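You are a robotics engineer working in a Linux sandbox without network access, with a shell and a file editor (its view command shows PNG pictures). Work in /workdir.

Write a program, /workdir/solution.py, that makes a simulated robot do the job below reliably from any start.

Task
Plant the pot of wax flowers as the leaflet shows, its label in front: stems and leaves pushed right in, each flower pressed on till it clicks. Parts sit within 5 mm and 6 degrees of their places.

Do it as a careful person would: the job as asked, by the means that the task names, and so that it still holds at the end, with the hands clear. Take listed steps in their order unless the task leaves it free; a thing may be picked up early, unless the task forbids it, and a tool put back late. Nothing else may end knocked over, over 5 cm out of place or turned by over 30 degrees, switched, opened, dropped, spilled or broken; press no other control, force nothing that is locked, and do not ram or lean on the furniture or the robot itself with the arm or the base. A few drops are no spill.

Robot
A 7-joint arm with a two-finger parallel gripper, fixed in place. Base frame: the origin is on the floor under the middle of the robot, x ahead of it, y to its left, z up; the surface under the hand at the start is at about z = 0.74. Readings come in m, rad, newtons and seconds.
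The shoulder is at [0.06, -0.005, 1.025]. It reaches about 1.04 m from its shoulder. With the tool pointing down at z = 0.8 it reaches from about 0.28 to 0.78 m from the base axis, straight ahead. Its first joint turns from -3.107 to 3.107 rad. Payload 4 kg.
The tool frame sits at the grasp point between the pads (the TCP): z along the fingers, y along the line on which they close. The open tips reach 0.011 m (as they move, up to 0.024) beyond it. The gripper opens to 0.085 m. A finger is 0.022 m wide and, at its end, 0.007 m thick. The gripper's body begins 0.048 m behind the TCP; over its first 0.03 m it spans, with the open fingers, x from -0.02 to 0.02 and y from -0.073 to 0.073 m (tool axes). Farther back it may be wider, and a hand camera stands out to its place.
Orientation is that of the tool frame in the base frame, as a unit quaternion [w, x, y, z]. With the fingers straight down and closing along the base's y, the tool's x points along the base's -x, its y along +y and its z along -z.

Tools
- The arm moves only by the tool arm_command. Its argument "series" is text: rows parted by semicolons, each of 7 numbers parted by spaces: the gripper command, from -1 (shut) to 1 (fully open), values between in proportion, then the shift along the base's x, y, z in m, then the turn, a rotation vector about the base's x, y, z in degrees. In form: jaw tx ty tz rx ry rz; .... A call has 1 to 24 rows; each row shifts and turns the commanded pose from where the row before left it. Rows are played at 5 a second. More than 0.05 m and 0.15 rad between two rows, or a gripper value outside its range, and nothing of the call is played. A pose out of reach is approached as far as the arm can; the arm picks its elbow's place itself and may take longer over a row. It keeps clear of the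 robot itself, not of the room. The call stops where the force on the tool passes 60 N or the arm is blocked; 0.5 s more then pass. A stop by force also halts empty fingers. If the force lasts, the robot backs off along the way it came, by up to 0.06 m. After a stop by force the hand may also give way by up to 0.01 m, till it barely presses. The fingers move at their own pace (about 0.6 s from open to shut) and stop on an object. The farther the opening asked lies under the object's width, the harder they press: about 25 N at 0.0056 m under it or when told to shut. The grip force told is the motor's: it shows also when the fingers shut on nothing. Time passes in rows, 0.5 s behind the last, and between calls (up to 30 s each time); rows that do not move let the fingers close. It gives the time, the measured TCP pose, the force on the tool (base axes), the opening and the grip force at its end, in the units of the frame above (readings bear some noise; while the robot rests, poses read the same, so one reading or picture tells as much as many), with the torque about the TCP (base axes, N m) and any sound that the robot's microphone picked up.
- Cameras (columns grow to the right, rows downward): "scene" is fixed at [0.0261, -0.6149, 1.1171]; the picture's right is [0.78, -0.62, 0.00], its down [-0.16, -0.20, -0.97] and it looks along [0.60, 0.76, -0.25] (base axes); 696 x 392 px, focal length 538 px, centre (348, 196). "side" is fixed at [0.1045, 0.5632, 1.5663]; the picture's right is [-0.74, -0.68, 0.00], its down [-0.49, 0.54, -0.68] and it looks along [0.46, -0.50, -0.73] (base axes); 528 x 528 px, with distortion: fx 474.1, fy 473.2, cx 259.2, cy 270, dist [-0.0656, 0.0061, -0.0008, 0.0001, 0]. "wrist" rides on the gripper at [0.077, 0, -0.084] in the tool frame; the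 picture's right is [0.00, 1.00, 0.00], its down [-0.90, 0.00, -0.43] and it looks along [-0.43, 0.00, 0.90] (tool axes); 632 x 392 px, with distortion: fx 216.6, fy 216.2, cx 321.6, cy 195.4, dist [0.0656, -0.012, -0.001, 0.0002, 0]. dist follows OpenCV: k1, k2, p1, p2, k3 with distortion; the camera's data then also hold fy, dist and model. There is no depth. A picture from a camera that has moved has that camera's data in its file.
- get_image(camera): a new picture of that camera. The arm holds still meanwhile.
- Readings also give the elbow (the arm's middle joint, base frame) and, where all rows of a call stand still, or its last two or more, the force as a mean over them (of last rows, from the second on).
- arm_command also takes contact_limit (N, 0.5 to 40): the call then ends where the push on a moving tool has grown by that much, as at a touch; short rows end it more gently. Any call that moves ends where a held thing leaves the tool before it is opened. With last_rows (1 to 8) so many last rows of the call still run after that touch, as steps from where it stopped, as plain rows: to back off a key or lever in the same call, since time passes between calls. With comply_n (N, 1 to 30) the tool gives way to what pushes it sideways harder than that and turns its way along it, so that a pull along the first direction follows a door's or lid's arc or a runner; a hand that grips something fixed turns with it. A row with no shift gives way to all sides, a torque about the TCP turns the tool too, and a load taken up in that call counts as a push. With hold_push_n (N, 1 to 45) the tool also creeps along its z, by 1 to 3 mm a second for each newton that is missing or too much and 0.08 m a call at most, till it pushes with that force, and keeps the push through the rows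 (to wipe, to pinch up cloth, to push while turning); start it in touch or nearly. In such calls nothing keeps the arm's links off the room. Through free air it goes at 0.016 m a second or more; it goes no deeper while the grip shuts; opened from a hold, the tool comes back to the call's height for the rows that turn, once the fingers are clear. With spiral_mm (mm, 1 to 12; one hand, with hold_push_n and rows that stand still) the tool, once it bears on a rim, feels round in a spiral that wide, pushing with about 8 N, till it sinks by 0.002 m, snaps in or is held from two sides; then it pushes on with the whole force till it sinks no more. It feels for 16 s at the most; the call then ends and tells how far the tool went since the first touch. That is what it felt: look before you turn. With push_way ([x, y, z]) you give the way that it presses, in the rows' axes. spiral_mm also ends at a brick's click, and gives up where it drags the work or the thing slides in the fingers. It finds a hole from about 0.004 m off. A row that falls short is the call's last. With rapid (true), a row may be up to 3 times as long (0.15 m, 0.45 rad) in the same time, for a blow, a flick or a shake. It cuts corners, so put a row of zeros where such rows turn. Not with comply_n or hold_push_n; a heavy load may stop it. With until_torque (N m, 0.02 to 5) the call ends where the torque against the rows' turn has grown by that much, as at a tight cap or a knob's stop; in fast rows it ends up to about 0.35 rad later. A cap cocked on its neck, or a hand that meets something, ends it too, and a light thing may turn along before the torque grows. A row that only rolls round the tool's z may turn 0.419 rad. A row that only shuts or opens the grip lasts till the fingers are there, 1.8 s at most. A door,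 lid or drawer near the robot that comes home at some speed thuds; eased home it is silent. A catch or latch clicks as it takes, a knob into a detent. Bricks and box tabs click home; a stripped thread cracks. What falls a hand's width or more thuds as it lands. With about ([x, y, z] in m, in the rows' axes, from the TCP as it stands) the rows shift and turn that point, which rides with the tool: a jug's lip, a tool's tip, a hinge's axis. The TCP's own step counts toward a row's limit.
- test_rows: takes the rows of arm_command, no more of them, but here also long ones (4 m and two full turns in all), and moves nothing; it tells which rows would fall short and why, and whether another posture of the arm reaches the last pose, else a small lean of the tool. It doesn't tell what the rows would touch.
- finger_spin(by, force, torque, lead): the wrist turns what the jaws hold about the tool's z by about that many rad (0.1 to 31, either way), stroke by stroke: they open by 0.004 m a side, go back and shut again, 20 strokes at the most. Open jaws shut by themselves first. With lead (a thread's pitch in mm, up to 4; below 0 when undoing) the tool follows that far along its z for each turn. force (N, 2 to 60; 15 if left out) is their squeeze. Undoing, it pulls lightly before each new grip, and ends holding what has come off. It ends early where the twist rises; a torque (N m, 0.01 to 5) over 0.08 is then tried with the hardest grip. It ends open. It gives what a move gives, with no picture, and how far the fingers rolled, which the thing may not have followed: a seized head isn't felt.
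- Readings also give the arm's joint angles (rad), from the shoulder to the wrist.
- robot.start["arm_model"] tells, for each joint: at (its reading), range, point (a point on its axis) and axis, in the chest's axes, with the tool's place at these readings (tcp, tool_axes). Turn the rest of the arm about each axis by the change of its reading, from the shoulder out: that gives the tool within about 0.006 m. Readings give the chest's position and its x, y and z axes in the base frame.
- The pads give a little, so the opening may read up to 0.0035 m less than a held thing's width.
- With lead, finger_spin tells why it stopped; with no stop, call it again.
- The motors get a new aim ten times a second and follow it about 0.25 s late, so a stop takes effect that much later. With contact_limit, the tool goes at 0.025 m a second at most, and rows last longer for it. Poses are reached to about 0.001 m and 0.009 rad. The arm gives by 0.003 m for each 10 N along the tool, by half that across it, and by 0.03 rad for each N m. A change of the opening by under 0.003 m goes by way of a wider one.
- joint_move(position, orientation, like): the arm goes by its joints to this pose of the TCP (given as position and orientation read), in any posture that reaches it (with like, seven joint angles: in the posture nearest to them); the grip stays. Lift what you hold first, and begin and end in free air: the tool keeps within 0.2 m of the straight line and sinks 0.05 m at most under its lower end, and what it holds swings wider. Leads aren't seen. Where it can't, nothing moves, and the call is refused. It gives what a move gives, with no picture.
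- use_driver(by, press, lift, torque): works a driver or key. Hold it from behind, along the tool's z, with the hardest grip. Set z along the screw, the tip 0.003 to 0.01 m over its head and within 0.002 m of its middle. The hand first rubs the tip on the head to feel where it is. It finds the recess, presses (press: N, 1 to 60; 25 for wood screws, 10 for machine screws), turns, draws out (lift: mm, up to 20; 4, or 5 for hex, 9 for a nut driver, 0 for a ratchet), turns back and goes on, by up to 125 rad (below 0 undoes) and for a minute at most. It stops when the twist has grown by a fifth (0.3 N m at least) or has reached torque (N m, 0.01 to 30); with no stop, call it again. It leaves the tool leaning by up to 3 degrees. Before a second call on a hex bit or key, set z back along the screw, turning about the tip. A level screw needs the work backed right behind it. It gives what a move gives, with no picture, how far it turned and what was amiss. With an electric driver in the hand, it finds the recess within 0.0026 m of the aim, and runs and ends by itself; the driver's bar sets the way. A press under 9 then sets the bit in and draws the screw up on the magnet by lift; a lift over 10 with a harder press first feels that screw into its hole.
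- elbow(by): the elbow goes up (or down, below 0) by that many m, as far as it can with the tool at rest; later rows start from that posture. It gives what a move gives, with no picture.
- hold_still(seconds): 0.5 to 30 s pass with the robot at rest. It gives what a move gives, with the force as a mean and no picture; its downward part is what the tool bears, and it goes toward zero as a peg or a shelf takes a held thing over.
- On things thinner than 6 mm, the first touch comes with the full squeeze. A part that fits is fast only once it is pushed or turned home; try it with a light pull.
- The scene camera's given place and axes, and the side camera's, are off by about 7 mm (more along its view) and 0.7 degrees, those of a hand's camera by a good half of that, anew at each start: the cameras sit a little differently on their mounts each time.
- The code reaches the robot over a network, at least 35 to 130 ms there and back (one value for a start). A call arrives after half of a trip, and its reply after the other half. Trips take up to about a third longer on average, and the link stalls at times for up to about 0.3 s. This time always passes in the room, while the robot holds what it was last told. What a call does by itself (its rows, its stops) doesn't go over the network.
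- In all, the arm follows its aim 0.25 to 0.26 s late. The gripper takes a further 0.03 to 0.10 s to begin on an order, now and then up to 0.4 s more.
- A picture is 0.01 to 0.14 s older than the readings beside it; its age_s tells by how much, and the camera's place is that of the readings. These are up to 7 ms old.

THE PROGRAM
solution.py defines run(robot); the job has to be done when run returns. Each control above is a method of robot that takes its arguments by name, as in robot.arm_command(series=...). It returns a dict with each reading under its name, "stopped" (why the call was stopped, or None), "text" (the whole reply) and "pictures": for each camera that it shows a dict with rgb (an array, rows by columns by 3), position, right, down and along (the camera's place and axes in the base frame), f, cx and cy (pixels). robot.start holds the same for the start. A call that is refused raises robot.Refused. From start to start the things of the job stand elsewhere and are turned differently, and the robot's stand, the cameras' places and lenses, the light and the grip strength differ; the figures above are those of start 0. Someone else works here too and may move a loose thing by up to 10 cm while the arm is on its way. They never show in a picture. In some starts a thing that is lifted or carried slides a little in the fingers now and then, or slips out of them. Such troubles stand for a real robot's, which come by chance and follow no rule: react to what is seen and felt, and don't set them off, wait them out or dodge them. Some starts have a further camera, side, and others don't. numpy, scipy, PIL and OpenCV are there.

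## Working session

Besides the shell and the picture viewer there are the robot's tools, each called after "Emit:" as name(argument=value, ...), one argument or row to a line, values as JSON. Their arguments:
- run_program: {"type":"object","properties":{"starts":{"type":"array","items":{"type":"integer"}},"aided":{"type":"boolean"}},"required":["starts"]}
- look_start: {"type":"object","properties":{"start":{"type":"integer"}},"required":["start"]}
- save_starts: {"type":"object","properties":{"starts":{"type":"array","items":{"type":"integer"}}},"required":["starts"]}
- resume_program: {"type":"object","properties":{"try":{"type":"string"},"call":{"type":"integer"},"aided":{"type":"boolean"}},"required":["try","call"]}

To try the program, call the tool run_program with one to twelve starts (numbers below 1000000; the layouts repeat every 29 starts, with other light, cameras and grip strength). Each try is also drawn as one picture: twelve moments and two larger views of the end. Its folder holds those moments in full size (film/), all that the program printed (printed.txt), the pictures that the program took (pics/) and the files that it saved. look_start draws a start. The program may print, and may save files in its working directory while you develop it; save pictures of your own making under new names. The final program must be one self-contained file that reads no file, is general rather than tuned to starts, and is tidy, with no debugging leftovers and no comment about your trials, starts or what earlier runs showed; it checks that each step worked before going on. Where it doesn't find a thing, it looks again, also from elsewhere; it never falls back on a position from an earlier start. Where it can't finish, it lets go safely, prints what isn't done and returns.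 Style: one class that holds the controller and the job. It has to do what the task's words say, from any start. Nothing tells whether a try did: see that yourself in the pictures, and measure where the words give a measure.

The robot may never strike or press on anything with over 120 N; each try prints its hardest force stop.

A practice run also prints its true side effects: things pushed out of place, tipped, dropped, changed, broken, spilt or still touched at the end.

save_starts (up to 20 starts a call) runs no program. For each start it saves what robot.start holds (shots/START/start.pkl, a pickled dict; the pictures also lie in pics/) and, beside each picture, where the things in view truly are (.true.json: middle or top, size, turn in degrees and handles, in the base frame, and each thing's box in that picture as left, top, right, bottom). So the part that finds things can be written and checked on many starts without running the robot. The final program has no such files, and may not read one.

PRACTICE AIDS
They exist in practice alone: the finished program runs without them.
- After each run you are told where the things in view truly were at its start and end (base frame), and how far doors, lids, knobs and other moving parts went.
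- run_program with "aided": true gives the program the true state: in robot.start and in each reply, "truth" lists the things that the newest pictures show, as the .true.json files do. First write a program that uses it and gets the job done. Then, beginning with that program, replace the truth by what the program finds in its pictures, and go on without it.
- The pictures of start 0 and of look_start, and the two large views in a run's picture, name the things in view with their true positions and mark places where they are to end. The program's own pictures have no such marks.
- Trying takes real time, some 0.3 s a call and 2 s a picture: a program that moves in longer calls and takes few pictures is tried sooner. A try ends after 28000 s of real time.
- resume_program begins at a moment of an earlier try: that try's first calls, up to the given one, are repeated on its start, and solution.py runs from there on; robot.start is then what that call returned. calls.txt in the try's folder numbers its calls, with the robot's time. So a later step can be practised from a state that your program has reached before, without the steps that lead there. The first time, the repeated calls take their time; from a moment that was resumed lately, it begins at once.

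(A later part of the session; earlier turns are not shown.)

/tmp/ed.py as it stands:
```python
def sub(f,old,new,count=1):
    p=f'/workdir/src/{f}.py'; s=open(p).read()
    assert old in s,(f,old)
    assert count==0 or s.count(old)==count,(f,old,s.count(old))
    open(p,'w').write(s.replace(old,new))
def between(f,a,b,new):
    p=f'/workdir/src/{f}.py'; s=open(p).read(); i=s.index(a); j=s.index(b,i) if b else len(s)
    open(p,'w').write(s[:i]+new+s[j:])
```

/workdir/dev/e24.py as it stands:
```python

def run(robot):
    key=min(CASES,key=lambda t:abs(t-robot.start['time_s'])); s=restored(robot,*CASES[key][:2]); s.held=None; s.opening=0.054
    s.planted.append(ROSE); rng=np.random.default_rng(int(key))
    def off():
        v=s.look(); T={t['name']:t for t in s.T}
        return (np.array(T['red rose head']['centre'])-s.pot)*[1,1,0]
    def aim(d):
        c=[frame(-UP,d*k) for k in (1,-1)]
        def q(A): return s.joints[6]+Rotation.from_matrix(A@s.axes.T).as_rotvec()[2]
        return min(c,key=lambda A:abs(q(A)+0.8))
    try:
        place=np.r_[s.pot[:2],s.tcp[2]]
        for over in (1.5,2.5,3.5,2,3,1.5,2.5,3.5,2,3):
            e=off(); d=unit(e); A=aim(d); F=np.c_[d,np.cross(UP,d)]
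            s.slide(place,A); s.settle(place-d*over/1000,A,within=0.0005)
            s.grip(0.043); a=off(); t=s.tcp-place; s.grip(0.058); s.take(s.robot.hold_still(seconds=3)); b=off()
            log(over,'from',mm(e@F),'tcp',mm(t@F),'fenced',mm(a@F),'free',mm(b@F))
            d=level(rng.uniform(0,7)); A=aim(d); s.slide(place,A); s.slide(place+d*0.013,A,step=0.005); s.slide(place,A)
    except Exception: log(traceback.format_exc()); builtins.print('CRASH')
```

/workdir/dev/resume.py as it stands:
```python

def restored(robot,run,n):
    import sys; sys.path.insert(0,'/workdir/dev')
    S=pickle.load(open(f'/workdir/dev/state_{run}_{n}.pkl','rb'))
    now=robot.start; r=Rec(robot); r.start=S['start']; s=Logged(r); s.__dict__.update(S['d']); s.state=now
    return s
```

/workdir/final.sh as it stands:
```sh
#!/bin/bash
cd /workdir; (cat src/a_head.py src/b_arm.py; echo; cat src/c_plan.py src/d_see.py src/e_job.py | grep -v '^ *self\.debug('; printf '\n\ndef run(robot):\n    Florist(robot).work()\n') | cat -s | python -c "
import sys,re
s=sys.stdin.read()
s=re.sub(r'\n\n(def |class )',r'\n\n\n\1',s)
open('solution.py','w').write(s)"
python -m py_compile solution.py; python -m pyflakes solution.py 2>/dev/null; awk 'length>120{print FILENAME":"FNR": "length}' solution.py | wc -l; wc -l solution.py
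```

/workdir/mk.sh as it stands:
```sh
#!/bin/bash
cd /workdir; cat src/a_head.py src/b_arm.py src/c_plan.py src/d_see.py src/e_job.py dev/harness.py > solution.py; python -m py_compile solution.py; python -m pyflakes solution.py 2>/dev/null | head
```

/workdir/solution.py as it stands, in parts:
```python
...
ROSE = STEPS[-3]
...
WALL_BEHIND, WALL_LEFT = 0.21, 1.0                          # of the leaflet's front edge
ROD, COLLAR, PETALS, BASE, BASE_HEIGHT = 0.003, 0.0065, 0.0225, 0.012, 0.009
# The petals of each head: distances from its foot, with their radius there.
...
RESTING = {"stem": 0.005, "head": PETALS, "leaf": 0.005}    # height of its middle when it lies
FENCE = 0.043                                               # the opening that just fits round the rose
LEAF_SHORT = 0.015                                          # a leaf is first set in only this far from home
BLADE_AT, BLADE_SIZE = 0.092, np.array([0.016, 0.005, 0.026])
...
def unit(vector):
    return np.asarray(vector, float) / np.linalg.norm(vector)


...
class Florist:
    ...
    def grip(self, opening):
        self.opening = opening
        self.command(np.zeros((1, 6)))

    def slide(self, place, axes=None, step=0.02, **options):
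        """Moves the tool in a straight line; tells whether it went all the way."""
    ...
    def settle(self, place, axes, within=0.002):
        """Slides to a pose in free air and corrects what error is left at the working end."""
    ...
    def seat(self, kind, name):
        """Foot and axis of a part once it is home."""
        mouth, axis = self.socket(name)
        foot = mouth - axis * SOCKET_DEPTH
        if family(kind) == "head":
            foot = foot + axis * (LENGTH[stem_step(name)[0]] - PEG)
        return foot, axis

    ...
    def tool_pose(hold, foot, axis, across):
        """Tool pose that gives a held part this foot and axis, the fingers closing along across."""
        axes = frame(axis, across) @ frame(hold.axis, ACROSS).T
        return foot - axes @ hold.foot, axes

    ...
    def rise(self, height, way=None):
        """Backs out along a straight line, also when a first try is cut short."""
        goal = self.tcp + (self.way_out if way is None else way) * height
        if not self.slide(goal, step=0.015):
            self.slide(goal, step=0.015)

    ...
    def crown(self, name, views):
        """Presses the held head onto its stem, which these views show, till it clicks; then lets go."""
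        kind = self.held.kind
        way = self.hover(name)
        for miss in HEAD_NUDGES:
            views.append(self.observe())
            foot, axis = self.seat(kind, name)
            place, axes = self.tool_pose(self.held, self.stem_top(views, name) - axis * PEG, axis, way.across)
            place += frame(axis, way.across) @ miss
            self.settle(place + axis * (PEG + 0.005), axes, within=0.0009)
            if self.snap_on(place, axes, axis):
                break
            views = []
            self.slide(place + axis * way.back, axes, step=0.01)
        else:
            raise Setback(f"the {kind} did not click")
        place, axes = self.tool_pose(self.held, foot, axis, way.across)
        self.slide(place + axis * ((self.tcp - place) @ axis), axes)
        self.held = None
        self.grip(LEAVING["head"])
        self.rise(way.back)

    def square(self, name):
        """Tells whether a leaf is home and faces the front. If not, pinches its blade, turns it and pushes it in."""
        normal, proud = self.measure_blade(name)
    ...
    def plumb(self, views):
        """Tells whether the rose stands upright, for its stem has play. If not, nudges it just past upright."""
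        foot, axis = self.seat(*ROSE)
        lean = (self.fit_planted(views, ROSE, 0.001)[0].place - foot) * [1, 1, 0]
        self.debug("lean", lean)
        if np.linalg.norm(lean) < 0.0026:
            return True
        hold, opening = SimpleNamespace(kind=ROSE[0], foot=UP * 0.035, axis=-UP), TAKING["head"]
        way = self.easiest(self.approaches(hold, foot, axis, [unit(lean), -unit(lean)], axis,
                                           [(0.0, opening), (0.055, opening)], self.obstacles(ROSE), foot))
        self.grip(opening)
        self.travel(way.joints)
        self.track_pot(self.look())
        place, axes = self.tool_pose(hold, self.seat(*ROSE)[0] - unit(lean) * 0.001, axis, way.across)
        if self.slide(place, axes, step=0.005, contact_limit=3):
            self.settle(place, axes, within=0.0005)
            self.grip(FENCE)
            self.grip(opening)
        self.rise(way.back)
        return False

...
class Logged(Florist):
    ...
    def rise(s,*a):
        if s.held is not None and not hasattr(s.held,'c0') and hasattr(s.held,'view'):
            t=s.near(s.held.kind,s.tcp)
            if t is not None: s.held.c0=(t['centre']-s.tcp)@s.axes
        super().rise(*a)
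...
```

Emit:
resume_program(
  try="046_start1028",
  call=452,
  aided=true,
)

```text
start 1028: the program ran to its end; ended at 950 s after 179 calls; force stops 0; side effects: none; picture: runs/056_start1028/film.png
truly, at the start (base frame, m): clay flower pot middle [0.63, 0.232, 0.777], turned 10.0 degrees; short stem middle [0.493, 0.425, 0.789], turned -92.0 degrees; short stem middle [0.491, 0.375, 0.789], turned -92.0 degrees; medium stem middle [0.55, 0.448, 0.806], turned -92.0 degrees; medium stem middle [0.548, 0.398, 0.806], turned -92.0 degrees; long stem middle [0.553, 0.498, 0.824], turned -92.0 degrees; leaf pick middle [0.666, 0.374, 0.745], turned -72.0 degrees; leaf pick middle [0.699, 0.526, 0.745], turned -20.0 degrees; pink peony head middle [0.431, -0.155, 0.755], turned -136.0 degrees; blue blossom head middle [0.56, 0.049, 0.752], turned 159.0 degrees; orange succulent head middle [0.664, -0.019, 0.755], turned 59.0 degrees; white daisy head middle [0.452, 0.207, 0.75], turned -7.0 degrees; red rose head middle [0.575, -0.095, 0.759], turned -45.0 degrees; stem holder middle [0.521, 0.424, 0.756], turned -92.0 degrees
truly, at the end (base frame, m): clay flower pot middle [0.636, 0.241, 0.777], turned -67.0 degrees; short stem middle [0.624, 0.211, 0.824], turned -172.0 degrees; short stem middle [0.606, 0.253, 0.824], turned -87.0 degrees; medium stem middle [0.671, 0.228, 0.841], turned -112.0 degrees; medium stem middle [0.65, 0.276, 0.841], turned -144.0 degrees; long stem middle [0.636, 0.24, 0.86], turned -81.0 degrees; leaf pick middle [0.666, 0.374, 0.745], turned -72.0 degrees; leaf pick middle [0.699, 0.526, 0.745], turned -20.0 degrees; pink peony head middle [0.593, 0.259, 0.875], turned -36.0 degrees; blue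 blossom head middle [0.619, 0.199, 0.872], turned 142.0 degrees; orange succulent head middle [0.657, 0.294, 0.908], turned 68.0 degrees; white daisy head middle [0.687, 0.221, 0.903], turned 83.0 degrees; red rose head middle [0.637, 0.239, 0.951], turned -45.0 degrees; flower pot leaflet middle [0.869, 0.21, 0.873], turned -90.0 degrees; stem holder middle [0.521, 0.424, 0.756], turned -92.0 degrees
```

```bash
cd /workdir; grep -hv verify runs/056_start1028/log.txt | cut -c1-190
```

```text
  lean [-2.2 3.4 0.0] [-1.0 4.0] t657 c12 p4
    pot [1.0 0.8 -0.1] -0.5 0.63 t668 c16 p5
   grip 0.043 [-1.0, -4.0] tcp [0.9 -1.2 153.7] y [ 0.53 -0.85] 0.0431 0.15
   grip 0.062 [-1.0, -4.0] tcp [1.0 -1.2 153.4] y [ 0.53 -0.85] 0.0624 0.15
  lean [-1.5 -3.8 0.0] [-1.0 -4.0] t698 c37 p11
    pot [1.1 0.8 -0.1] -0.5 0.70 t706 c41 p12
   grip 0.043 [1.0, 4.0] tcp [0.9 1.0 152.8] y [-0.36 -0.93] 0.0434 -0.77
   grip 0.062 [1.0, 4.0] tcp [0.9 1.0 152.7] y [-0.36 -0.93] 0.0625 -0.77
  lean [-0.4 3.1 0.0] [1.0 4.0] t739 c62 p18
    pot [1.2 0.8 -0.1] -0.5 0.64 t749 c66 p19
   grip 0.043 [0.0, -1.0] tcp [-0.7 -1.2 153.7] y [ 0.12 -0.99] 0.0428 -0.28
   grip 0.062 [2.0, -1.0] tcp [-0.7 -1.2 153.7] y [ 0.12 -0.99] 0.062 -0.28
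  lean [0.9 -1.7 0.0] [2.0 -1.0] t780 c87 p25
True
  lean [3.4 -0.3 -0.0] [5.0 -1.0] t818 c106 p29
    pot [1.0 0.5 -0.1] -0.4 0.73 t824 c110 p30
   grip 0.043 [2.0, -1.0] tcp [-0.9 0.2 153.5] y [-1.    0.09] 0.0433 -2.05
   grip 0.062 [2.0, -1.0] tcp [-0.9 0.2 153.6] y [-1.    0.09] 0.0623 -2.05
  lean [0.9 -0.8 0.0] [2.0 -1.0] t859 c130 p36
True
  lean [3.6 1.9 -0.0] [5.0 2.0] t896 c149 p40
    pot [1.1 0.3 -0.1] -0.4 0.66 t903 c153 p41
   grip 0.043 [0.0, -1.0] tcp [-1.1 -0.4 153.8] y [-0.88 -0.48] 0.0426 -1.48
   grip 0.062 [0.0, -1.0] tcp [-1.1 -0.3 153.8] y [-0.88 -0.48] 0.0619 -1.48
  lean [-0.5 -1.2 0.0] [0.0 -1.0] t936 c172 p47
True
```

```bash
cd /workdir; python - <<'E'
s=open('dev/e24.py').read()
s=s.replace("for over in (1.5,2.5,3.5,2,3,1.5,2.5,3.5,2,3):","s.grip(0.058)\n        for over in (0.5,1,1.5)*5:")
s=s.replace("e=off(); d=unit(e);","e=off(); d=unit(e+rng.normal(0,0.0005,3)*[1,1,0]);")
s=s.replace("s.slide(place,A); s.settle(place-d*over/1000,A,within=0.0005)","s.settle(place,A,within=0.001); s.slide(place-d*(over/1000+0.029-0.0209),A,step=0.002)")
s=s.replace("s.grip(0.043); a=off(); t=s.tcp-place; s.grip(0.058); s.take","a=off(); t=s.tcp-place+d*(0.029-0.0209); s.slide(place,A); s.take")
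open('dev/e25.py','w').write(s)
E
./mk.sh; cat dev/resume.py dev/e25.py >> solution.py; echo "CASES={619:('046_start1037',134),629:('046_start1028',134)}" >> solution.py
```

```text
(no output)
```

Emit:
resume_program(
  try="046_start1037",
  call=431,
  aided=true,
)

```text
start 1037: the program ran to its end; ended at 806 s after 159 calls; force stops 0; side effects: none; picture: runs/057_start1037/film.png
truly, at the start (base frame, m): clay flower pot middle [0.565, 0.202, 0.777], turned -171.0 degrees; short stem middle [0.543, 0.392, 0.789], turned -91.0 degrees; short stem middle [0.542, 0.342, 0.789], turned -91.0 degrees; medium stem middle [0.6, 0.416, 0.806], turned -91.0 degrees; medium stem middle [0.599, 0.366, 0.806], turned -91.0 degrees; long stem middle [0.598, 0.465, 0.824], turned -91.0 degrees; leaf pick middle [0.665, 0.477, 0.745], turned 143.0 degrees; leaf pick middle [0.663, 0.561, 0.745], turned 57.0 degrees; pink peony head middle [0.593, -0.125, 0.755], turned -148.0 degrees; blue blossom head middle [0.57, 0.043, 0.752], turned 9.0 degrees; orange succulent head middle [0.441, 0.008, 0.755], turned -120.0 degrees; white daisy head middle [0.663, 0.038, 0.75], turned 89.0 degrees; red rose head middle [0.51, -0.172, 0.759], turned -86.0 degrees; stem holder middle [0.571, 0.391, 0.756], turned -91.0 degrees
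truly, at the end (base frame, m): clay flower pot middle [0.57, 0.208, 0.777], turned -68.0 degrees; short stem middle [0.557, 0.178, 0.824], turned -170.0 degrees; short stem middle [0.54, 0.22, 0.824], turned -91.0 degrees; medium stem middle [0.604, 0.194, 0.841], turned -74.0 degrees; medium stem middle [0.584, 0.242, 0.841], turned -78.0 degrees; long stem middle [0.569, 0.206, 0.86], turned -91.0 degrees; leaf pick middle [0.665, 0.477, 0.745], turned 143.0 degrees; leaf pick middle [0.663, 0.561, 0.745], turned 57.0 degrees; pink peony head middle [0.527, 0.226, 0.875], turned -99.0 degrees; blue blossom head middle [0.553, 0.165, 0.871], turned -19.0 degrees; orange succulent head middle [0.591, 0.26, 0.908], turned -151.0 degrees; white daisy head middle [0.62, 0.187, 0.903], turned 86.0 degrees; red rose head middle [0.569, 0.204, 0.951], turned -87.0 degrees; stem holder middle [0.571, 0.391, 0.756], turned -91.0 degrees; flower pot leaflet middle [0.826, 0.253, 0.873], turned -84.0 degrees
```

```bash
cd /workdir; cat runs/057_start1037/log.txt | cut -c1-190
```

```text
0.5 from [4.7 0.2] tcp [-0.7 -0.1] fenced [-0.3 -0.2] free [-0.3 -0.2]
1 from [3.3 0.1] tcp [-1.1 -0.3] fenced [-0.8 -0.8] free [-0.8 -0.8]
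1.5 from [4.8 -0.8] tcp [-2.6 0.5] fenced [-2.9 0.4] free [-2.9 0.4]
0.5 from [3.3 0.4] tcp [-0.5 0.3] fenced [-0.7 -2.7] free [-0.7 -2.7]
1 from [4.4 -0.2] tcp [-1.6 0.2] fenced [-1.3 -1.5] free [-1.3 -1.5]
1.5 from [4.3 0.0] tcp [-1.3 -0.2] fenced [-0.7 0.2] free [-0.7 1.2]
0.5 from [3.9 0.6] tcp [-1.3 -0.8] fenced [-1.5 0.8] free [1.4 -1.4]
1 from [4.8 -0.5] tcp [-0.7 -0.8] fenced [-0.3 -0.7] free [-0.3 -0.7]
1.5 from [4.3 0.0] tcp [-1.6 -0.7] fenced [-0.7 -0.8] free [-0.7 0.2]
0.5 from [4.8 -0.1] tcp [-0.1 0.3] fenced [0.7 -0.3] free [0.7 -0.3]
1 from [5.6 0.7] tcp [-1.5 0.2] fenced [0.3 -0.2] free [0.3 -0.2]
1.5 from [3.2 -0.8] tcp [-2.3 0.2] fenced [-2.7 -3.3] free [-0.6 -4.1]
0.5 from [5.1 -0.6] tcp [0.1 0.2] fenced [0.3 -1.7] free [2.4 -2.2]
1 from [4.9 -0.2] tcp [-1.3 0.4] fenced [-1.1 -0.8] free [-1.1 -0.8]
1.5 from [5.2 0.1] tcp [-1.1 -0.1] fenced [-0.8 0.8] free [3.5 2.3]
```

```bash
cd /workdir; python - <<'E'
exec(open('/tmp/ed.py').read())
between('e_job','        place, axes = self.tool_pose(hold, self.seat(*ROSE)[0] - unit','        self.rise(way.back)\n        return False\n\n    def beside_pot','''        place, axes = self.tool_pose(hold, *self.seat(*ROSE), way.across)
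        if self.slide(place, axes, step=0.005, contact_limit=3):
            self.settle(place, axes, within=0.001)
            self.slide(place - unit(lean) * (opening / 2 - ROSE_RADIUS + 0.0008), axes, step=0.002)
            self.slide(place, axes)
''')
sub('a_head','''FENCE = 0.043                                               # the opening that just fits round the rose
''','')
sub('a_head','ROD, COLLAR, PETALS, BASE, BASE_HEIGHT = 0.003, 0.0065, 0.0225, 0.012, 0.009','ROD, COLLAR, PETALS, ROSE_RADIUS, BASE, BASE_HEIGHT = 0.003, 0.0065, 0.0225, 0.0209, 0.012, 0.009')
sub('e_job','tries=6','tries=7')
E
./mk.sh; grep -n "def plumb" -A24 solution.py; grep -n "def plant(" -A16 solution.py
```

```text
1699:    def plumb(self, views):
1700-        """Tells whether the rose stands upright, for its stem has play. If not, nudges it just past upright."""
1701-        foot, axis = self.seat(*ROSE)
1702-        lean = (self.fit_planted(views, ROSE, 0.001)[0].place - foot) * [1, 1, 0]
1703-        self.debug("lean", lean)
1704-        if np.linalg.norm(lean) < 0.0026:
1705-            return True
1706-        hold, opening = SimpleNamespace(kind=ROSE[0], foot=UP * 0.035, axis=-UP), TAKING["head"]
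1707-        way = self.easiest(self.approaches(hold, foot, axis, [unit(lean), -unit(lean)], axis,
1708-                                           [(0.0, opening), (0.055, opening)], self.obstacles(ROSE), foot))
1709-        self.grip(opening)
1710-        self.travel(way.joints)
1711-        self.track_pot(self.look())
1712-        place, axes = self.tool_pose(hold, *self.seat(*ROSE), way.across)
1713-        if self.slide(place, axes, step=0.005, contact_limit=3):
1714-            self.settle(place, axes, within=0.001)
1715-            self.slide(place - unit(lean) * (opening / 2 - ROSE_RADIUS + 0.0008), axes, step=0.002)
1716-            self.slide(place, axes)
1717-        self.rise(way.back)
1718-        return False
1719-
1720-    def beside_pot(self):
1721-        """The obstacles other than the pot."""
1722-        things = self.obstacles()
1723-        outside = np.linalg.norm(things[:, :2] - self.pot[:2], axis=1) > RIM_OUTER
1876:    def plant(self):
1877-        """Does the job as far as it can; gives what is left undone."""
1878-        if not (self.persist(self.make_room) or self.pot is not None) or not self.persist(self.face_label):
1879-            return ["the pot is not turned with its label in front", "nothing is planted"]
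1880-        for last in (ROSE, STEPS[-1], STEPS[-1]):
1881-            for index, step in enumerate(STEPS[:STEPS.index(last) + 1]):
1882-                if not self.persist(self.carry_out, *step):
1883-                    return [f"{kind} ({name})" for kind, name in STEPS[index:]]
1884-            self.persist(self.audit, tries=7)
1885-            if len(self.planted) == len(STEPS):
1886-                return []
1887-        return [f"{kind} ({name})" for kind, name in STEPS if (kind, name) not in self.planted]
1888-
1889-    def work(self):
1890-        undone = self.plant()
1891-        for _ in range(3):
1892-            try:
```

Emit:
run_program(
  starts=[1044,1045,1046,1047,1048,1049,1050,1051,1052,1053,1054,1055],
  aided=true,
)

```text
start 1044: the program ran to its end; ended at 1421 s after 893 calls; force stops 0; side effects: none; picture: runs/058_start1044/film.png
truly, at the start (base frame, m): clay flower pot middle [0.576, 0.154, 0.777], turned -96.0 degrees; short stem middle [0.621, 0.353, 0.789], turned -95.0 degrees; short stem middle [0.616, 0.303, 0.789], turned -95.0 degrees; medium stem middle [0.679, 0.372, 0.806], turned -95.0 degrees; medium stem middle [0.675, 0.322, 0.806], turned -95.0 degrees; long stem middle [0.686, 0.423, 0.824], turned -95.0 degrees; leaf pick middle [0.654, -0.102, 0.745], turned 61.0 degrees; leaf pick middle [0.505, 0.278, 0.745], turned -61.0 degrees; pink peony head middle [0.689, -0.192, 0.755], turned -148.0 degrees; blue blossom head middle [0.462, -0.034, 0.752], turned -27.0 degrees; orange succulent head middle [0.608, -0.007, 0.755], turned -24.0 degrees; white daisy head middle [0.584, -0.197, 0.75], turned 113.0 degrees; red rose head middle [0.452, 0.059, 0.759], turned -106.0 degrees
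truly, at the end (base frame, m): clay flower pot middle [0.649, 0.189, 0.777], turned -77.0 degrees; short stem middle [0.632, 0.162, 0.824], turned -164.0 degrees; short stem middle [0.622, 0.206, 0.824], turned -105.0 degrees; medium stem middle [0.669, 0.22, 0.841], turned -107.0 degrees; medium stem middle [0.681, 0.169, 0.841], turned -19.0 degrees; long stem middle [0.649, 0.189, 0.86], turned -85.0 degrees; leaf pick middle [0.662, 0.135, 0.838], turned -76.0 degrees; leaf pick middle [0.637, 0.243, 0.838], turned 102.0 degrees; pink peony head middle [0.61, 0.214, 0.875], turned -93.0 degrees; blue blossom head middle [0.626, 0.149, 0.871], turned -35.0 degrees; orange succulent head middle [0.679, 0.237, 0.908], turned -38.0 degrees; white daisy head middle [0.696, 0.159, 0.903], turned 180.0 degrees; red rose head middle [0.649, 0.189, 0.951], turned -106.0 degrees; flower pot leaflet middle [0.869, 0.11, 0.873], turned -90.0 degrees; stem holder middle [0.649, 0.35, 0.756], turned -95.0 degrees

start 1045: the program ran to its end; ended at 1056 s after 668 calls; force stops 0; side effects: none; picture: runs/058_start1045/film.png
truly, at the start (base frame, m): clay flower pot middle [0.496, 0.157, 0.777], turned -93.0 degrees; short stem middle [0.582, 0.345, 0.789], turned -90.0 degrees; short stem middle [0.582, 0.295, 0.789], turned -90.0 degrees; medium stem middle [0.638, 0.37, 0.806], turned -90.0 degrees; medium stem middle [0.638, 0.32, 0.806], turned -90.0 degrees; long stem middle [0.64, 0.421, 0.824], turned -90.0 degrees; leaf pick middle [0.46, 0.378, 0.745], turned -85.0 degrees; leaf pick middle [0.73, 0.244, 0.745], turned 143.0 degrees; pink peony head middle [0.706, 0.134, 0.755], turned 127.0 degrees; blue blossom head middle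 [0.399, -0.046, 0.752], turned -127.0 degrees; orange succulent head middle [0.692, -0.088, 0.755], turned -62.0 degrees; white daisy head middle [0.481, 0.005, 0.75], turned 12.0 degrees; red rose head middle [0.638, -0.179, 0.759], turned -68.0 degrees
truly, at the end (base frame, m): clay flower pot middle [0.501, 0.158, 0.777], turned -72.0 degrees; short stem middle [0.486, 0.13, 0.824], turned -82.0 degrees; short stem middle [0.472, 0.173, 0.824], turned -39.0 degrees; medium stem middle [0.534, 0.141, 0.841], turned -70.0 degrees; medium stem middle [0.518, 0.191, 0.841], turned -60.0 degrees; long stem middle [0.502, 0.159, 0.86], turned -69.0 degrees; leaf pick middle [0.484, 0.211, 0.838], turned 107.0 degrees; leaf pick middle [0.518, 0.106, 0.838], turned -72.0 degrees; pink peony head middle [0.46, 0.179, 0.875], turned 148.0 degrees; blue blossom head middle [0.479, 0.117, 0.871], turned -147.0 degrees; orange succulent head middle [0.527, 0.209, 0.908], turned -62.0 degrees; white daisy head middle [0.549, 0.133, 0.903], turned 54.0 degrees; red rose head middle [0.502, 0.159, 0.951], turned -58.0 degrees; stem holder middle [0.61, 0.345, 0.756], turned -90.0 degrees

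start 1046: the program ran to its end; ended at 1005 s after 654 calls; force stops 0; side effects: none; picture: runs/058_start1046/film.png
truly, at the start (base frame, m): clay flower pot middle [0.671, 0.154, 0.777], turned 6.0 degrees; short stem middle [0.513, 0.374, 0.789], turned -82.0 degrees; short stem middle [0.52, 0.324, 0.789], turned -82.0 degrees; medium stem middle [0.565, 0.407, 0.806], turned -82.0 degrees; medium stem middle [0.572, 0.357, 0.806], turned -82.0 degrees; long stem middle [0.559, 0.457, 0.824], turned -82.0 degrees; leaf pick middle [0.696, 0.353, 0.745], turned 68.0 degrees; leaf pick middle [0.494, 0.012, 0.745], turned -146.0 degrees; pink peony head middle [0.595, -0.004, 0.755], turned 98.0 degrees; blue blossom head middle [0.702, -0.272, 0.752], turned 38.0 degrees; orange succulent head middle [0.591, -0.178, 0.755], turned 28.0 degrees; white daisy head middle [0.682, 0.032, 0.75], turned 106.0 degrees; red rose head middle [0.597, -0.083, 0.759], turned 139.0 degrees
truly, at the end (base frame, m): clay flower pot middle [0.678, 0.157, 0.777], turned -80.0 degrees; short stem middle [0.66, 0.13, 0.824], turned -173.0 degrees; short stem middle [0.652, 0.175, 0.824], turned -70.0 degrees; medium stem middle [0.709, 0.135, 0.841], turned -114.0 degrees; medium stem middle [0.7, 0.187, 0.841], turned -120.0 degrees; long stem middle [0.678, 0.157, 0.86], turned -100.0 degrees; leaf pick middle [0.688, 0.102, 0.838], turned 101.0 degrees; leaf pick middle [0.669, 0.211, 0.838], turned 100.0 degrees; pink peony head middle [0.64, 0.183, 0.875], turned 139.0 degrees; blue blossom head middle [0.652, 0.12, 0.872], turned 110.0 degrees; orange succulent head middle [0.711, 0.203, 0.908], turned 28.0 degrees; white daisy head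 middle [0.724, 0.126, 0.903], turned -44.0 degrees; red rose head middle [0.678, 0.157, 0.951], turned -150.0 degrees; flower pot leaflet middle [0.869, 0.11, 0.873], turned -90.0 degrees; stem holder middle [0.541, 0.378, 0.756], turned -82.0 degrees

start 1047: the program ran to its end; ended at 1259 s after 808 calls; force stops 0; side effects: none; picture: runs/058_start1047/film.png
truly, at the start (base frame, m): clay flower pot middle [0.622, 0.03, 0.777], turned -100.0 degrees; short stem middle [0.582, 0.345, 0.789], turned -90.0 degrees; short stem middle [0.582, 0.295, 0.789], turned -90.0 degrees; medium stem middle [0.638, 0.37, 0.806], turned -90.0 degrees; medium stem middle [0.638, 0.32, 0.806], turned -90.0 degrees; long stem middle [0.64, 0.421, 0.824], turned -90.0 degrees; leaf pick middle [0.706, 0.248, 0.745], turned 150.0 degrees; leaf pick middle [0.478, 0.326, 0.745], turned 155.0 degrees; pink peony head middle [0.622, -0.151, 0.755], turned -119.0 degrees; blue blossom head middle [0.751, -0.169, 0.752], turned -106.0 degrees; orange succulent head middle [0.338, -0.142, 0.755], turned 102.0 degrees; white daisy head middle [0.709, 0.193, 0.75], turned -44.0 degrees; red rose head middle [0.661, -0.258, 0.759], turned -166.0 degrees; stem holder middle [0.61, 0.345, 0.756], turned -90.0 degrees
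truly, at the end (base frame, m): clay flower pot middle [0.625, 0.027, 0.777], turned -93.0 degrees; short stem middle [0.601, 0.006, 0.824], turned 179.0 degrees; short stem middle [0.603, 0.051, 0.824], turned -83.0 degrees; medium stem middle [0.65, -0.001, 0.841], turned -108.0 degrees; medium stem middle [0.653, 0.052, 0.841], turned -103.0 degrees; long stem middle [0.624, 0.027, 0.86], turned -119.0 degrees; leaf pick middle [0.628, 0.082, 0.838], turned 86.0 degrees; leaf pick middle [0.622, -0.028, 0.838], turned 85.0 degrees; pink peony head middle [0.594, 0.062, 0.875], turned -112.0 degrees; blue blossom head middle [0.591, -0.004, 0.871], turned -75.0 degrees; orange succulent head middle [0.667, 0.065, 0.908], turned 64.0 degrees; white daisy head middle [0.662, -0.014, 0.903], turned -42.0 degrees; red rose head middle [0.624, 0.027, 0.951], turned -146.0 degrees; flower pot leaflet middle [0.869, 0.11, 0.873], turned -90.0 degrees

start 1048: the program ran to its end; ended at 1140 s after 735 calls; force stops 0; side effects: none; picture: runs/058_start1048/film.png
truly, at the start (base frame, m): clay flower pot middle [0.6, -0.09, 0.777], turned -90.0 degrees; short stem middle [0.531, 0.177, 0.789], turned -75.0 degrees; short stem middle [0.544, 0.129, 0.789], turned -75.0 degrees; medium stem middle [0.578, 0.216, 0.806], turned -75.0 degrees; medium stem middle [0.591, 0.168, 0.806], turned -75.0 degrees; long stem middle [0.567, 0.265, 0.824], turned -75.0 degrees; leaf pick middle [0.481, -0.1, 0.745], turned 15.0 degrees; leaf pick middle [0.726, 0.172, 0.745], turned -77.0 degrees; pink peony head middle [0.545, -0.521, 0.755], turned 89.0 degrees; blue blossom head middle [0.7, -0.041, 0.752], turned -6.0 degrees; orange succulent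 head middle [0.572, -0.408, 0.755], turned -15.0 degrees; white daisy head middle [0.588, -0.267, 0.75], turned 61.0 degrees; red rose head middle [0.686, -0.291, 0.759], turned 22.0 degrees
truly, at the end (base frame, m): clay flower pot middle [0.601, -0.089, 0.777], turned -94.0 degrees; short stem middle [0.577, -0.11, 0.824], turned -174.0 degrees; short stem middle [0.58, -0.065, 0.824], turned -78.0 degrees; medium stem middle [0.625, -0.117, 0.841], turned -63.0 degrees; medium stem middle [0.629, -0.065, 0.841], turned -93.0 degrees; long stem middle [0.601, -0.088, 0.86], turned -67.0 degrees; leaf pick middle [0.597, -0.144, 0.838], turned -96.0 degrees; leaf pick middle [0.605, -0.034, 0.838], turned -93.0 degrees; pink peony head middle [0.571, -0.054, 0.875], turned -171.0 degrees; blue blossom head middle [0.567, -0.12, 0.872], turned 4.0 degrees; orange succulent head middle [0.644, -0.053, 0.908], turned -24.0 degrees; white daisy head middle [0.637, -0.131, 0.903], turned 112.0 degrees; red rose head middle [0.601, -0.086, 0.951], turned 30.0 degrees; flower pot leaflet middle [0.867, -0.145, 0.873], turned -90.0 degrees; stem holder middle [0.558, 0.184, 0.756], turned -75.0 degrees

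start 1049: the program ran to its end; ended at 1079 s after 704 calls; force stops 0; side effects: none; picture: runs/058_start1049/film.png
truly, at the start (base frame, m): clay flower pot middle [0.624, 0.128, 0.777], turned -68.0 degrees; short stem middle [0.523, 0.395, 0.789], turned -98.0 degrees; short stem middle [0.517, 0.345, 0.789], turned -98.0 degrees; medium stem middle [0.582, 0.412, 0.806], turned -98.0 degrees; medium stem middle [0.575, 0.362, 0.806], turned -98.0 degrees; long stem middle [0.591, 0.462, 0.824], turned -98.0 degrees; leaf pick middle [0.432, 0.21, 0.745], turned -140.0 degrees; leaf pick middle [0.813, 0.368, 0.745], turned -79.0 degrees; pink peony head middle [0.395, -0.15, 0.755], turned -179.0 degrees; blue blossom head middle [0.578, -0.241, 0.752], turned 120.0 degrees; orange succulent head middle [0.623, -0.153, 0.755], turned 94.0 degrees; white daisy head middle [0.56, -0.038, 0.75], turned 24.0 degrees; red rose head middle [0.694, -0.06, 0.759], turned 131.0 degrees; flower pot leaflet middle [0.869, 0.11, 0.873], turned -90.0 degrees
truly, at the end (base frame, m): clay flower pot middle [0.627, 0.129, 0.777], turned -73.0 degrees; short stem middle [0.612, 0.101, 0.824], turned 173.0 degrees; short stem middle [0.599, 0.145, 0.824], turned -108.0 degrees; medium stem middle [0.66, 0.112, 0.841], turned -101.0 degrees; medium stem middle [0.645, 0.162, 0.841], turned -130.0 degrees; long stem middle [0.627, 0.13, 0.86], turned -99.0 degrees; leaf pick middle [0.611, 0.182, 0.838], turned 108.0 degrees; leaf pick middle [0.643, 0.077, 0.838], turned 105.0 degrees; pink peony head middle [0.586, 0.152, 0.875], turned -100.0 degrees; blue blossom head middle [0.605, 0.09, 0.872], turned 111.0 degrees; orange succulent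 head middle [0.654, 0.179, 0.908], turned 92.0 degrees; white daisy head middle [0.675, 0.103, 0.903], turned 163.0 degrees; red rose head middle [0.627, 0.13, 0.951], turned 151.0 degrees; flower pot leaflet middle [0.869, 0.11, 0.873], turned -90.0 degrees; stem holder middle [0.551, 0.39, 0.756], turned -98.0 degrees

start 1050: the program ran to its end; ended at 1174 s after 728 calls; force stops 0; side effects: none; picture: runs/058_start1050/film.png
truly, at the start (base frame, m): clay flower pot middle [0.59, -0.115, 0.777], turned 90.0 degrees; short stem middle [0.634, 0.122, 0.789], turned -74.0 degrees; short stem middle [0.647, 0.074, 0.789], turned -74.0 degrees; medium stem middle [0.68, 0.162, 0.806], turned -74.0 degrees; medium stem middle [0.694, 0.114, 0.806], turned -74.0 degrees; long stem middle [0.668, 0.211, 0.824], turned -74.0 degrees; leaf pick middle [0.804, 0.19, 0.745], turned 96.0 degrees; leaf pick middle [0.694, -0.044, 0.745], turned -53.0 degrees; pink peony head middle [0.46, -0.198, 0.755], turned 11.0 degrees; blue blossom head middle [0.505, -0.328, 0.752], turned -135.0 degrees; orange succulent head middle [0.54, -0.238, 0.755], turned -167.0 degrees; white daisy head middle [0.697, -0.383, 0.75], turned -151.0 degrees; red rose head middle [0.458, -0.092, 0.759], turned -170.0 degrees; stem holder middle [0.66, 0.13, 0.756], turned -74.0 degrees
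truly, at the end (base frame, m): clay flower pot middle [0.599, -0.119, 0.777], turned -101.0 degrees; short stem middle [0.573, -0.137, 0.824], turned -162.0 degrees; short stem middle [0.582, -0.092, 0.824], turned -56.0 degrees; medium stem middle [0.62, -0.15, 0.841], turned -71.0 degrees; medium stem middle [0.63, -0.098, 0.841], turned -85.0 degrees; long stem middle [0.599, -0.119, 0.86], turned -74.0 degrees; leaf pick middle [0.589, -0.173, 0.838], turned -100.0 degrees; leaf pick middle [0.61, -0.065, 0.838], turned 79.0 degrees; pink peony head middle [0.573, -0.081, 0.875], turned 49.0 degrees; blue blossom head middle [0.561, -0.144, 0.871], turned -162.0 degrees; orange succulent head middle [0.646, -0.088, 0.908], turned 180.0 degrees; white daisy head middle [0.631, -0.165, 0.903], turned -158.0 degrees; red rose head middle [0.599, -0.118, 0.951], turned 160.0 degrees; flower pot leaflet middle [0.869, -0.09, 0.873], turned -90.0 degrees; stem holder middle [0.66, 0.13, 0.756], turned -74.0 degrees

start 1051: the program ran to its end; ended at 1021 s after 664 calls; force stops 0; side effects: none; picture: runs/058_start1051/film.png
truly, at the start (base frame, m): clay flower pot middle [0.571, 0.113, 0.777], turned -115.0 degrees; short stem middle [0.536, 0.324, 0.789], turned -70.0 degrees; short stem middle [0.552, 0.276, 0.789], turned -70.0 degrees; medium stem middle [0.58, 0.366, 0.806], turned -70.0 degrees; medium stem middle [0.597, 0.319, 0.806], turned -70.0 degrees; long stem middle [0.565, 0.414, 0.824], turned -70.0 degrees; leaf pick middle [0.627, 0.541, 0.745], turned -89.0 degrees; leaf pick middle [0.726, 0.35, 0.745], turned 4.0 degrees; pink peony head middle [0.709, 0.006, 0.755], turned 165.0 degrees; blue blossom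 head middle [0.525, -0.054, 0.752], turned 85.0 degrees; orange succulent head middle [0.534, -0.237, 0.755], turned -48.0 degrees; white daisy head middle [0.705, -0.099, 0.75], turned 125.0 degrees; red rose head middle [0.718, -0.191, 0.759], turned -110.0 degrees; stem holder middle [0.562, 0.333, 0.756], turned -70.0 degrees
truly, at the end (base frame, m): clay flower pot middle [0.577, 0.113, 0.777], turned -80.0 degrees; short stem middle [0.558, 0.087, 0.824], turned -160.0 degrees; short stem middle [0.55, 0.132, 0.824], turned -48.0 degrees; medium stem middle [0.607, 0.092, 0.841], turned -47.0 degrees; medium stem middle [0.598, 0.143, 0.841], turned -78.0 degrees; long stem middle [0.577, 0.114, 0.86], turned -91.0 degrees; leaf pick middle [0.587, 0.058, 0.84], turned -80.0 degrees; leaf pick middle [0.567, 0.168, 0.839], turned 100.0 degrees; pink peony head middle [0.539, 0.14, 0.875], turned -172.0 degrees; blue blossom head middle [0.551, 0.076, 0.872], turned 55.0 degrees; orange succulent head middle [0.609, 0.159, 0.908], turned -47.0 degrees; white daisy head middle [0.622, 0.081, 0.903], turned 148.0 degrees; red rose head middle [0.576, 0.115, 0.951], turned -110.0 degrees; flower pot leaflet middle [0.869, 0.11, 0.873], turned -90.0 degrees; stem holder middle [0.562, 0.333, 0.756], turned -70.0 degrees

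start 1052: the program ran to its end; ended at 1158 s after 747 calls; force stops 0; side effects: none; picture: runs/058_start1052/film.png
truly, at the start (base frame, m): clay flower pot middle [0.601, -0.062, 0.777], turned -171.0 degrees; short stem middle [0.541, 0.157, 0.789], turned -93.0 degrees; short stem middle [0.539, 0.107, 0.789], turned -93.0 degrees; medium stem middle [0.598, 0.179, 0.806], turned -93.0 degrees; medium stem middle [0.596, 0.129, 0.806], turned -93.0 degrees; long stem middle [0.603, 0.23, 0.824], turned -93.0 degrees; leaf pick middle [0.76, 0.162, 0.745], turned 15.0 degrees; leaf pick middle [0.421, -0.118, 0.745], turned 144.0 degrees; pink peony head middle [0.563, -0.56, 0.755], turned 138.0 degrees; blue blossom head middle [0.46, 0.058, 0.752], turned 63.0 degrees; orange succulent head middle [0.519, -0.469, 0.755], turned -87.0 degrees; white daisy head middle [0.59, -0.28, 0.75], turned 132.0 degrees; red rose head middle [0.696, -0.345, 0.759], turned -131.0 degrees; stem holder middle [0.569, 0.156, 0.756], turned -93.0 degrees
truly, at the end (base frame, m): clay flower pot middle [0.611, -0.07, 0.777], turned -97.0 degrees; short stem middle [0.586, -0.09, 0.824], turned 166.0 degrees; short stem middle [0.591, -0.045, 0.824], turned -87.0 degrees; medium stem middle [0.634, -0.1, 0.841], turned -75.0 degrees; medium stem middle [0.64, -0.048, 0.841], turned -121.0 degrees; long stem middle [0.611, -0.071, 0.86], turned -103.0 degrees; leaf pick middle [0.604, -0.125, 0.838], turned -99.0 degrees; leaf pick middle [0.618, -0.016, 0.838], turned -97.0 degrees; pink peony head middle [0.583, -0.033, 0.875], turned -107.0 degrees; blue blossom head middle [0.576, -0.098, 0.872], turned 54.0 degrees; orange succulent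 head middle [0.656, -0.036, 0.908], turned -77.0 degrees; white daisy head middle [0.645, -0.114, 0.903], turned -177.0 degrees; red rose head middle [0.612, -0.073, 0.951], turned -82.0 degrees; flower pot leaflet middle [0.853, -0.18, 0.873], turned -90.0 degrees; stem holder middle [0.569, 0.156, 0.756], turned -93.0 degrees

start 1053: the program ran to its end; ended at 1153 s after 717 calls; force stops 0; side effects: none; picture: runs/058_start1053/film.png
truly, at the start (base frame, m): clay flower pot middle [0.649, -0.207, 0.777], turned -7.0 degrees; short stem middle [0.547, 0.016, 0.789], turned -73.0 degrees; short stem middle [0.562, -0.032, 0.789], turned -73.0 degrees; medium stem middle [0.593, 0.057, 0.806], turned -73.0 degrees; medium stem middle [0.608, 0.009, 0.806], turned -73.0 degrees; long stem middle [0.58, 0.106, 0.824], turned -73.0 degrees; leaf pick middle [0.732, -0.05, 0.745], turned 13.0 degrees; leaf pick middle [0.547, -0.159, 0.745], turned -4.0 degrees; pink peony head middle [0.773, -0.45, 0.755], turned -80.0 degrees; blue blossom head middle [0.454, -0.283, 0.752], turned -122.0 degrees; orange succulent head middle [0.595, -0.405, 0.755], turned -138.0 degrees; white daisy head middle [0.737, -0.349, 0.75], turned 81.0 degrees; red rose head middle [0.436, -0.458, 0.759], turned -126.0 degrees
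truly, at the end (base frame, m): clay flower pot middle [0.656, -0.21, 0.777], turned -113.0 degrees; short stem middle [0.626, -0.222, 0.824], turned -159.0 degrees; short stem middle [0.644, -0.18, 0.824], turned -57.0 degrees; medium stem middle [0.67, -0.244, 0.841], turned -125.0 degrees; medium stem middle [0.69, -0.196, 0.841], turned -145.0 degrees; long stem middle [0.656, -0.21, 0.86], turned -62.0 degrees; leaf pick middle [0.635, -0.261, 0.838], turned -112.0 degrees; leaf pick middle [0.677, -0.159, 0.838], turned 69.0 degrees; pink peony head middle [0.639, -0.167, 0.875], turned -166.0 degrees; blue blossom head middle [0.613, -0.228, 0.871], turned -131.0 degrees; orange succulent head middle [0.708, -0.188, 0.908], turned -139.0 degrees; white daisy head middle [0.677, -0.26, 0.903], turned -30.0 degrees; red rose head middle [0.656, -0.21, 0.951], turned -124.0 degrees; flower pot leaflet middle [0.919, -0.24, 0.873], turned -90.0 degrees; stem holder middle [0.574, 0.024, 0.756], turned -73.0 degrees

start 1054: the program ran to its end; ended at 1164 s after 720 calls; force stops 0; side effects: none; picture: runs/058_start1054/film.png
truly, at the start (base frame, m): clay flower pot middle [0.706, 0.124, 0.777], turned 14.0 degrees; short stem middle [0.566, 0.355, 0.789], turned -67.0 degrees; short stem middle [0.585, 0.309, 0.789], turned -67.0 degrees; medium stem middle [0.608, 0.4, 0.806], turned -67.0 degrees; medium stem middle [0.627, 0.354, 0.806], turned -67.0 degrees; long stem middle [0.59, 0.447, 0.824], turned -67.0 degrees; leaf pick middle [0.68, 0.279, 0.745], turned 134.0 degrees; leaf pick middle [0.519, 0.062, 0.745], turned 89.0 degrees; pink peony head middle [0.547, -0.297, 0.755], turned 68.0 degrees; blue blossom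 head middle [0.803, -0.237, 0.752], turned -56.0 degrees; orange succulent head middle [0.756, -0.096, 0.755], turned 177.0 degrees; white daisy head middle [0.722, -0.013, 0.75], turned -146.0 degrees; red rose head middle [0.671, -0.164, 0.759], turned -28.0 degrees
truly, at the end (base frame, m): clay flower pot middle [0.688, 0.119, 0.777], turned -83.0 degrees; short stem middle [0.668, 0.093, 0.824], turned -161.0 degrees; short stem middle [0.662, 0.138, 0.824], turned -72.0 degrees; medium stem middle [0.717, 0.096, 0.841], turned -92.0 degrees; medium stem middle [0.71, 0.148, 0.841], turned -108.0 degrees; long stem middle [0.688, 0.119, 0.86], turned -86.0 degrees; leaf pick middle [0.681, 0.173, 0.838], turned -82.0 degrees; leaf pick middle [0.695, 0.064, 0.838], turned -83.0 degrees; pink peony head middle [0.65, 0.147, 0.875], turned 122.0 degrees; blue blossom head middle [0.66, 0.082, 0.871], turned -19.0 degrees; orange succulent head middle [0.722, 0.163, 0.908], turned 175.0 degrees; white daisy head middle [0.731, 0.085, 0.903], turned 83.0 degrees; red rose head middle [0.688, 0.119, 0.951], turned 21.0 degrees; flower pot leaflet middle [0.969, 0.11, 0.873], turned -90.0 degrees; stem holder middle [0.591, 0.366, 0.756], turned -67.0 degrees

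start 1055: the program ran to its end; ended at 996 s after 658 calls; force stops 0; side effects: none; picture: runs/058_start1055/film.png
truly, at the start (base frame, m): clay flower pot middle [0.65, 0.01, 0.777], turned -90.0 degrees; short stem middle [0.671, 0.26, 0.789], turned -85.0 degrees; short stem middle [0.676, 0.21, 0.789], turned -85.0 degrees; medium stem middle [0.725, 0.29, 0.806], turned -85.0 degrees; medium stem middle [0.729, 0.24, 0.806], turned -85.0 degrees; long stem middle [0.722, 0.341, 0.824], turned -85.0 degrees; leaf pick middle [0.529, 0.133, 0.745], turned -24.0 degrees; leaf pick middle [0.697, 0.114, 0.745], turned -90.0 degrees; pink peony head middle [0.465, -0.203, 0.755], turned -95.0 degrees; blue blossom head middle [0.466, -0.045, 0.752], turned 162.0 degrees; orange succulent head middle [0.507, -0.298, 0.755], turned -115.0 degrees; white daisy head middle [0.651, -0.158, 0.75], turned -32.0 degrees; red rose head middle [0.66, -0.344, 0.759], turned 14.0 degrees; flower pot leaflet middle [0.906, -0.025, 0.873], turned -91.0 degrees
truly, at the end (base frame, m): clay flower pot middle [0.65, 0.01, 0.777], turned -90.0 degrees; short stem middle [0.627, -0.013, 0.824], turned -170.0 degrees; short stem middle [0.627, 0.033, 0.824], turned -57.0 degrees; medium stem middle [0.676, -0.016, 0.841], turned -87.0 degrees; medium stem middle [0.676, 0.036, 0.841], turned -111.0 degrees; long stem middle [0.65, 0.01, 0.86], turned -85.0 degrees; leaf pick middle [0.65, 0.065, 0.838], turned 88.0 degrees; leaf pick middle [0.65, -0.045, 0.838], turned 90.0 degrees; pink peony head middle [0.617, 0.044, 0.875], turned -37.0 degrees; blue blossom head middle [0.617, -0.022, 0.872], turned 136.0 degrees; orange succulent head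 middle [0.69, 0.049, 0.908], turned -115.0 degrees; white daisy head middle [0.689, -0.029, 0.903], turned 148.0 degrees; red rose head middle [0.649, 0.011, 0.951], turned 63.0 degrees; flower pot leaflet middle [0.906, -0.025, 0.873], turned -91.0 degrees; stem holder middle [0.699, 0.263, 0.756], turned -85.0 degrees
```

```bash
cd /workdir; for r in runs/058_*; do echo "== $r"; grep -E "^  lean|^##|CRASH|Traceback|!! stop" $r/log.txt | cut -c1-120; done
```

```text
== runs/058_start1044
## Setback: the pot is not where it was.
## Setback: there is no room for the hand.
  lean [1.9 2.2 0.0] [3.0 2.0] t880 c570 p168
  lean [0.8 2.8 0.0] [2.0 3.0] t921 c591 p173
  lean [-0.5 3.3 0.0] [0.0 3.0] t964 c615 p178
  lean [0.4 2.9 0.0] [1.0 3.0] t1006 c637 p183
  lean [-0.8 -0.2 0.0] [0.0 0.0] t1046 c658 p188
  lean [0.3 3.2 0.0] [1.0 4.0] t1337 c848 p231
  lean [0.4 3.1 0.0] [1.0 3.0] t1379 c871 p236
  lean [-1.2 0.6 0.0] [0.0 0.0] t1420 c892 p241
## The pot is planted.
== runs/058_start1045
  lean [-3.0 2.9 0.0] [-3.0 3.0] t671 c444 p139
  lean [-1.3 -0.6 0.0] [-1.0 0.0] t715 c466 p144
  lean [-4.4 0.1 0.0] [-4.0 0.0] t1012 c644 p187
  lean [0.5 1.1 0.0] [1.0 1.0] t1054 c667 p192
## The pot is planted.
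== runs/058_start1046
  lean [-0.4 -4.3 -0.0] [0.0 -5.0] t678 c455 p139
  lean [0.9 -0.2 -0.0] [1.0 -1.0] t716 c474 p144
  lean [-0.1 0.1 0.0] [0.0 0.0] t1003 c653 p187
## The pot is planted.
== runs/058_start1047
  lean [4.0 0.9 -0.0] [5.0 0.0] t669 c453 p139
  lean [3.2 2.1 0.0] [3.0 1.0] t709 c474 p144
  lean [-0.7 2.3 0.0] [0.0 1.0] t749 c495 p149
  !! stop t810 c535 p160 stopped in row 5: the held thing left the tool; the commanded pose is now the measured one
## Setback: the leaf is not in the hand.
  lean [3.5 2.4 0.0] [4.0 2.0] t1177 c764 p219
  lean [2.0 2.5 0.0] [3.0 2.0] t1216 c785 p224
  lean [-1.5 0.7 0.0] [-1.0 0.0] t1257 c807 p229
## The pot is planted.
== runs/058_start1048
  lean [0.5 -3.6 0.0] [1.0 -4.0] t723 c481 p145
  lean [-0.1 0.7 0.0] [0.0 1.0] t769 c503 p150
## Setback: the leaf is not where it was.
  lean [1.6 -3.8 -0.0] [2.0 -4.0] t1094 c712 p204
  lean [-0.0 2.0 -0.0] [0.0 3.0] t1138 c734 p209
## The pot is planted.
== runs/058_start1049
  lean [-0.5 -0.2 -0.0] [0.0 -1.0] t687 c468 p141
## Setback: the pot is not where it was.
  lean [0.1 1.1 -0.0] [0.0 1.0] t1077 c703 p195
## The pot is planted.
== runs/058_start1050
  lean [3.9 1.0 0.0] [5.0 1.0] t780 c497 p150
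  lean [-0.2 0.6 -0.0] [0.0 0.0] t820 c518 p155
  lean [4.0 0.2 0.0] [5.0 0.0] t1130 c705 p201
  lean [-0.3 1.0 0.0] [0.0 1.0] t1172 c727 p206
## The pot is planted.
== runs/058_start1051
  lean [-3.0 -4.0 0.0] [-3.0 -5.0] t659 c443 p139
  lean [-1.6 0.2 0.0] [-2.0 0.0] t700 c465 p144
  lean [-4.7 -2.5 0.0] [-5.0 -3.0] t937 c619 p180
  lean [0.3 -2.8 0.0] [1.0 -4.0] t978 c641 p185
  lean [-0.9 2.0 0.0] [-1.0 2.0] t1019 c663 p190
## The pot is planted.
== runs/058_start1052
## Setback: the pink head is not where it was.
  lean [1.8 2.7 0.0] [2.0 2.0] t819 c525 p162
  lean [-0.5 -0.3 0.0] [0.0 -1.0] t861 c548 p167
  lean [0.5 2.8 0.0] [1.0 2.0] t1116 c724 p210
  lean [0.1 -1.6 -0.0] [1.0 -3.0] t1156 c746 p215
## The pot is planted.
== runs/058_start1053
  lean [2.0 3.7 0.0] [2.0 5.0] t755 c491 p146
  lean [-0.7 0.4 -0.0] [-1.0 0.0] t793 c510 p151
  lean [0.8 4.3 0.0] [0.0 5.0] t1112 c696 p197
  lean [-0.2 0.2 -0.0] [0.0 0.0] t1152 c716 p202
## The pot is planted.
== runs/058_start1054
  lean [3.2 -1.8 0.0] [4.0 -2.0] t714 c456 p140
  lean [-0.6 -0.0 0.0] [-1.0 0.0] t754 c475 p145
  lean [2.3 -3.6 -0.0] [2.0 -4.0] t1120 c699 p199
  lean [0.6 0.6 0.0] [0.0 0.0] t1162 c719 p204
## The pot is planted.
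== runs/058_start1055
  lean [0.1 -2.1 -0.0] [1.0 -3.0] t694 c470 p137
  lean [0.6 -2.6 -0.0] [1.0 -3.0] t953 c636 p176
  lean [-0.8 1.6 0.0] [-1.0 1.0] t994 c657 p181
## The pot is planted.
```

```bash
cd /workdir; ./final.sh; python dev/lint.py; diff dev/final_045.py solution.py; cp solution.py dev/final_059.py
```

```text
0
1883 solution.py
unused globals []
unused methods ['__init__']
stored never read []
self attrs unknown set()
34a35
> ROSE = STEPS[-3]
50c51
< ROD, COLLAR, PETALS, BASE, BASE_HEIGHT = 0.003, 0.0065, 0.0225, 0.012, 0.009
---
> ROD, COLLAR, PETALS, ROSE_RADIUS, BASE, BASE_HEIGHT = 0.003, 0.0065, 0.0225, 0.0209, 0.012, 0.009
1679a1681,1700
>     def plumb(self, views):
>         """Tells whether the rose stands upright, for its stem has play. If not, nudges it just past upright."""
>         foot, axis = self.seat(*ROSE)
>         lean = (self.fit_planted(views, ROSE, 0.001)[0].place - foot) * [1, 1, 0]
>         if np.linalg.norm(lean) < 0.0026:
>             return True
>         hold, opening = SimpleNamespace(kind=ROSE[0], foot=UP * 0.035, axis=-UP), TAKING["head"]
>         way = self.easiest(self.approaches(hold, foot, axis, [unit(lean), -unit(lean)], axis,
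>                                            [(0.0, opening), (0.055, opening)], self.obstacles(ROSE), foot))
>         self.grip(opening)
>         self.travel(way.joints)
>         self.track_pot(self.look())
>         place, axes = self.tool_pose(hold, *self.seat(*ROSE), way.across)
>         if self.slide(place, axes, step=0.005, contact_limit=3):
>             self.settle(place, axes, within=0.001)
>             self.slide(place - unit(lean) * (opening / 2 - ROSE_RADIUS + 0.0008), axes, step=0.002)
>             self.slide(place, axes)
>         self.rise(way.back)
>         return False
> 
1804c1825,1826
<         """Looks once more whether every flower is in its place."""
---
>         """Looks once more whether every flower is in its place; tells whether nothing had to be touched."""
>         self.grip(0.006)
1809c1831
<         return True
---
>         return ROSE not in self.planted or self.plumb(views)
1819c1841
<     def persist(self, task, *details):
---
>     def persist(self, task, *details, tries=TRIES):
1821c1843
<         for _ in range(TRIES):
---
>         for _ in range(tries):
1838,1839c1860,1861
<         for _ in range(2):
<             for index, step in enumerate(STEPS):
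---
>         for last in (ROSE, STEPS[-1], STEPS[-1]):
>             for index, step in enumerate(STEPS[:STEPS.index(last) + 1]):
1842c1864
<             self.persist(self.audit)
---
>             self.persist(self.audit, tries=7)
```

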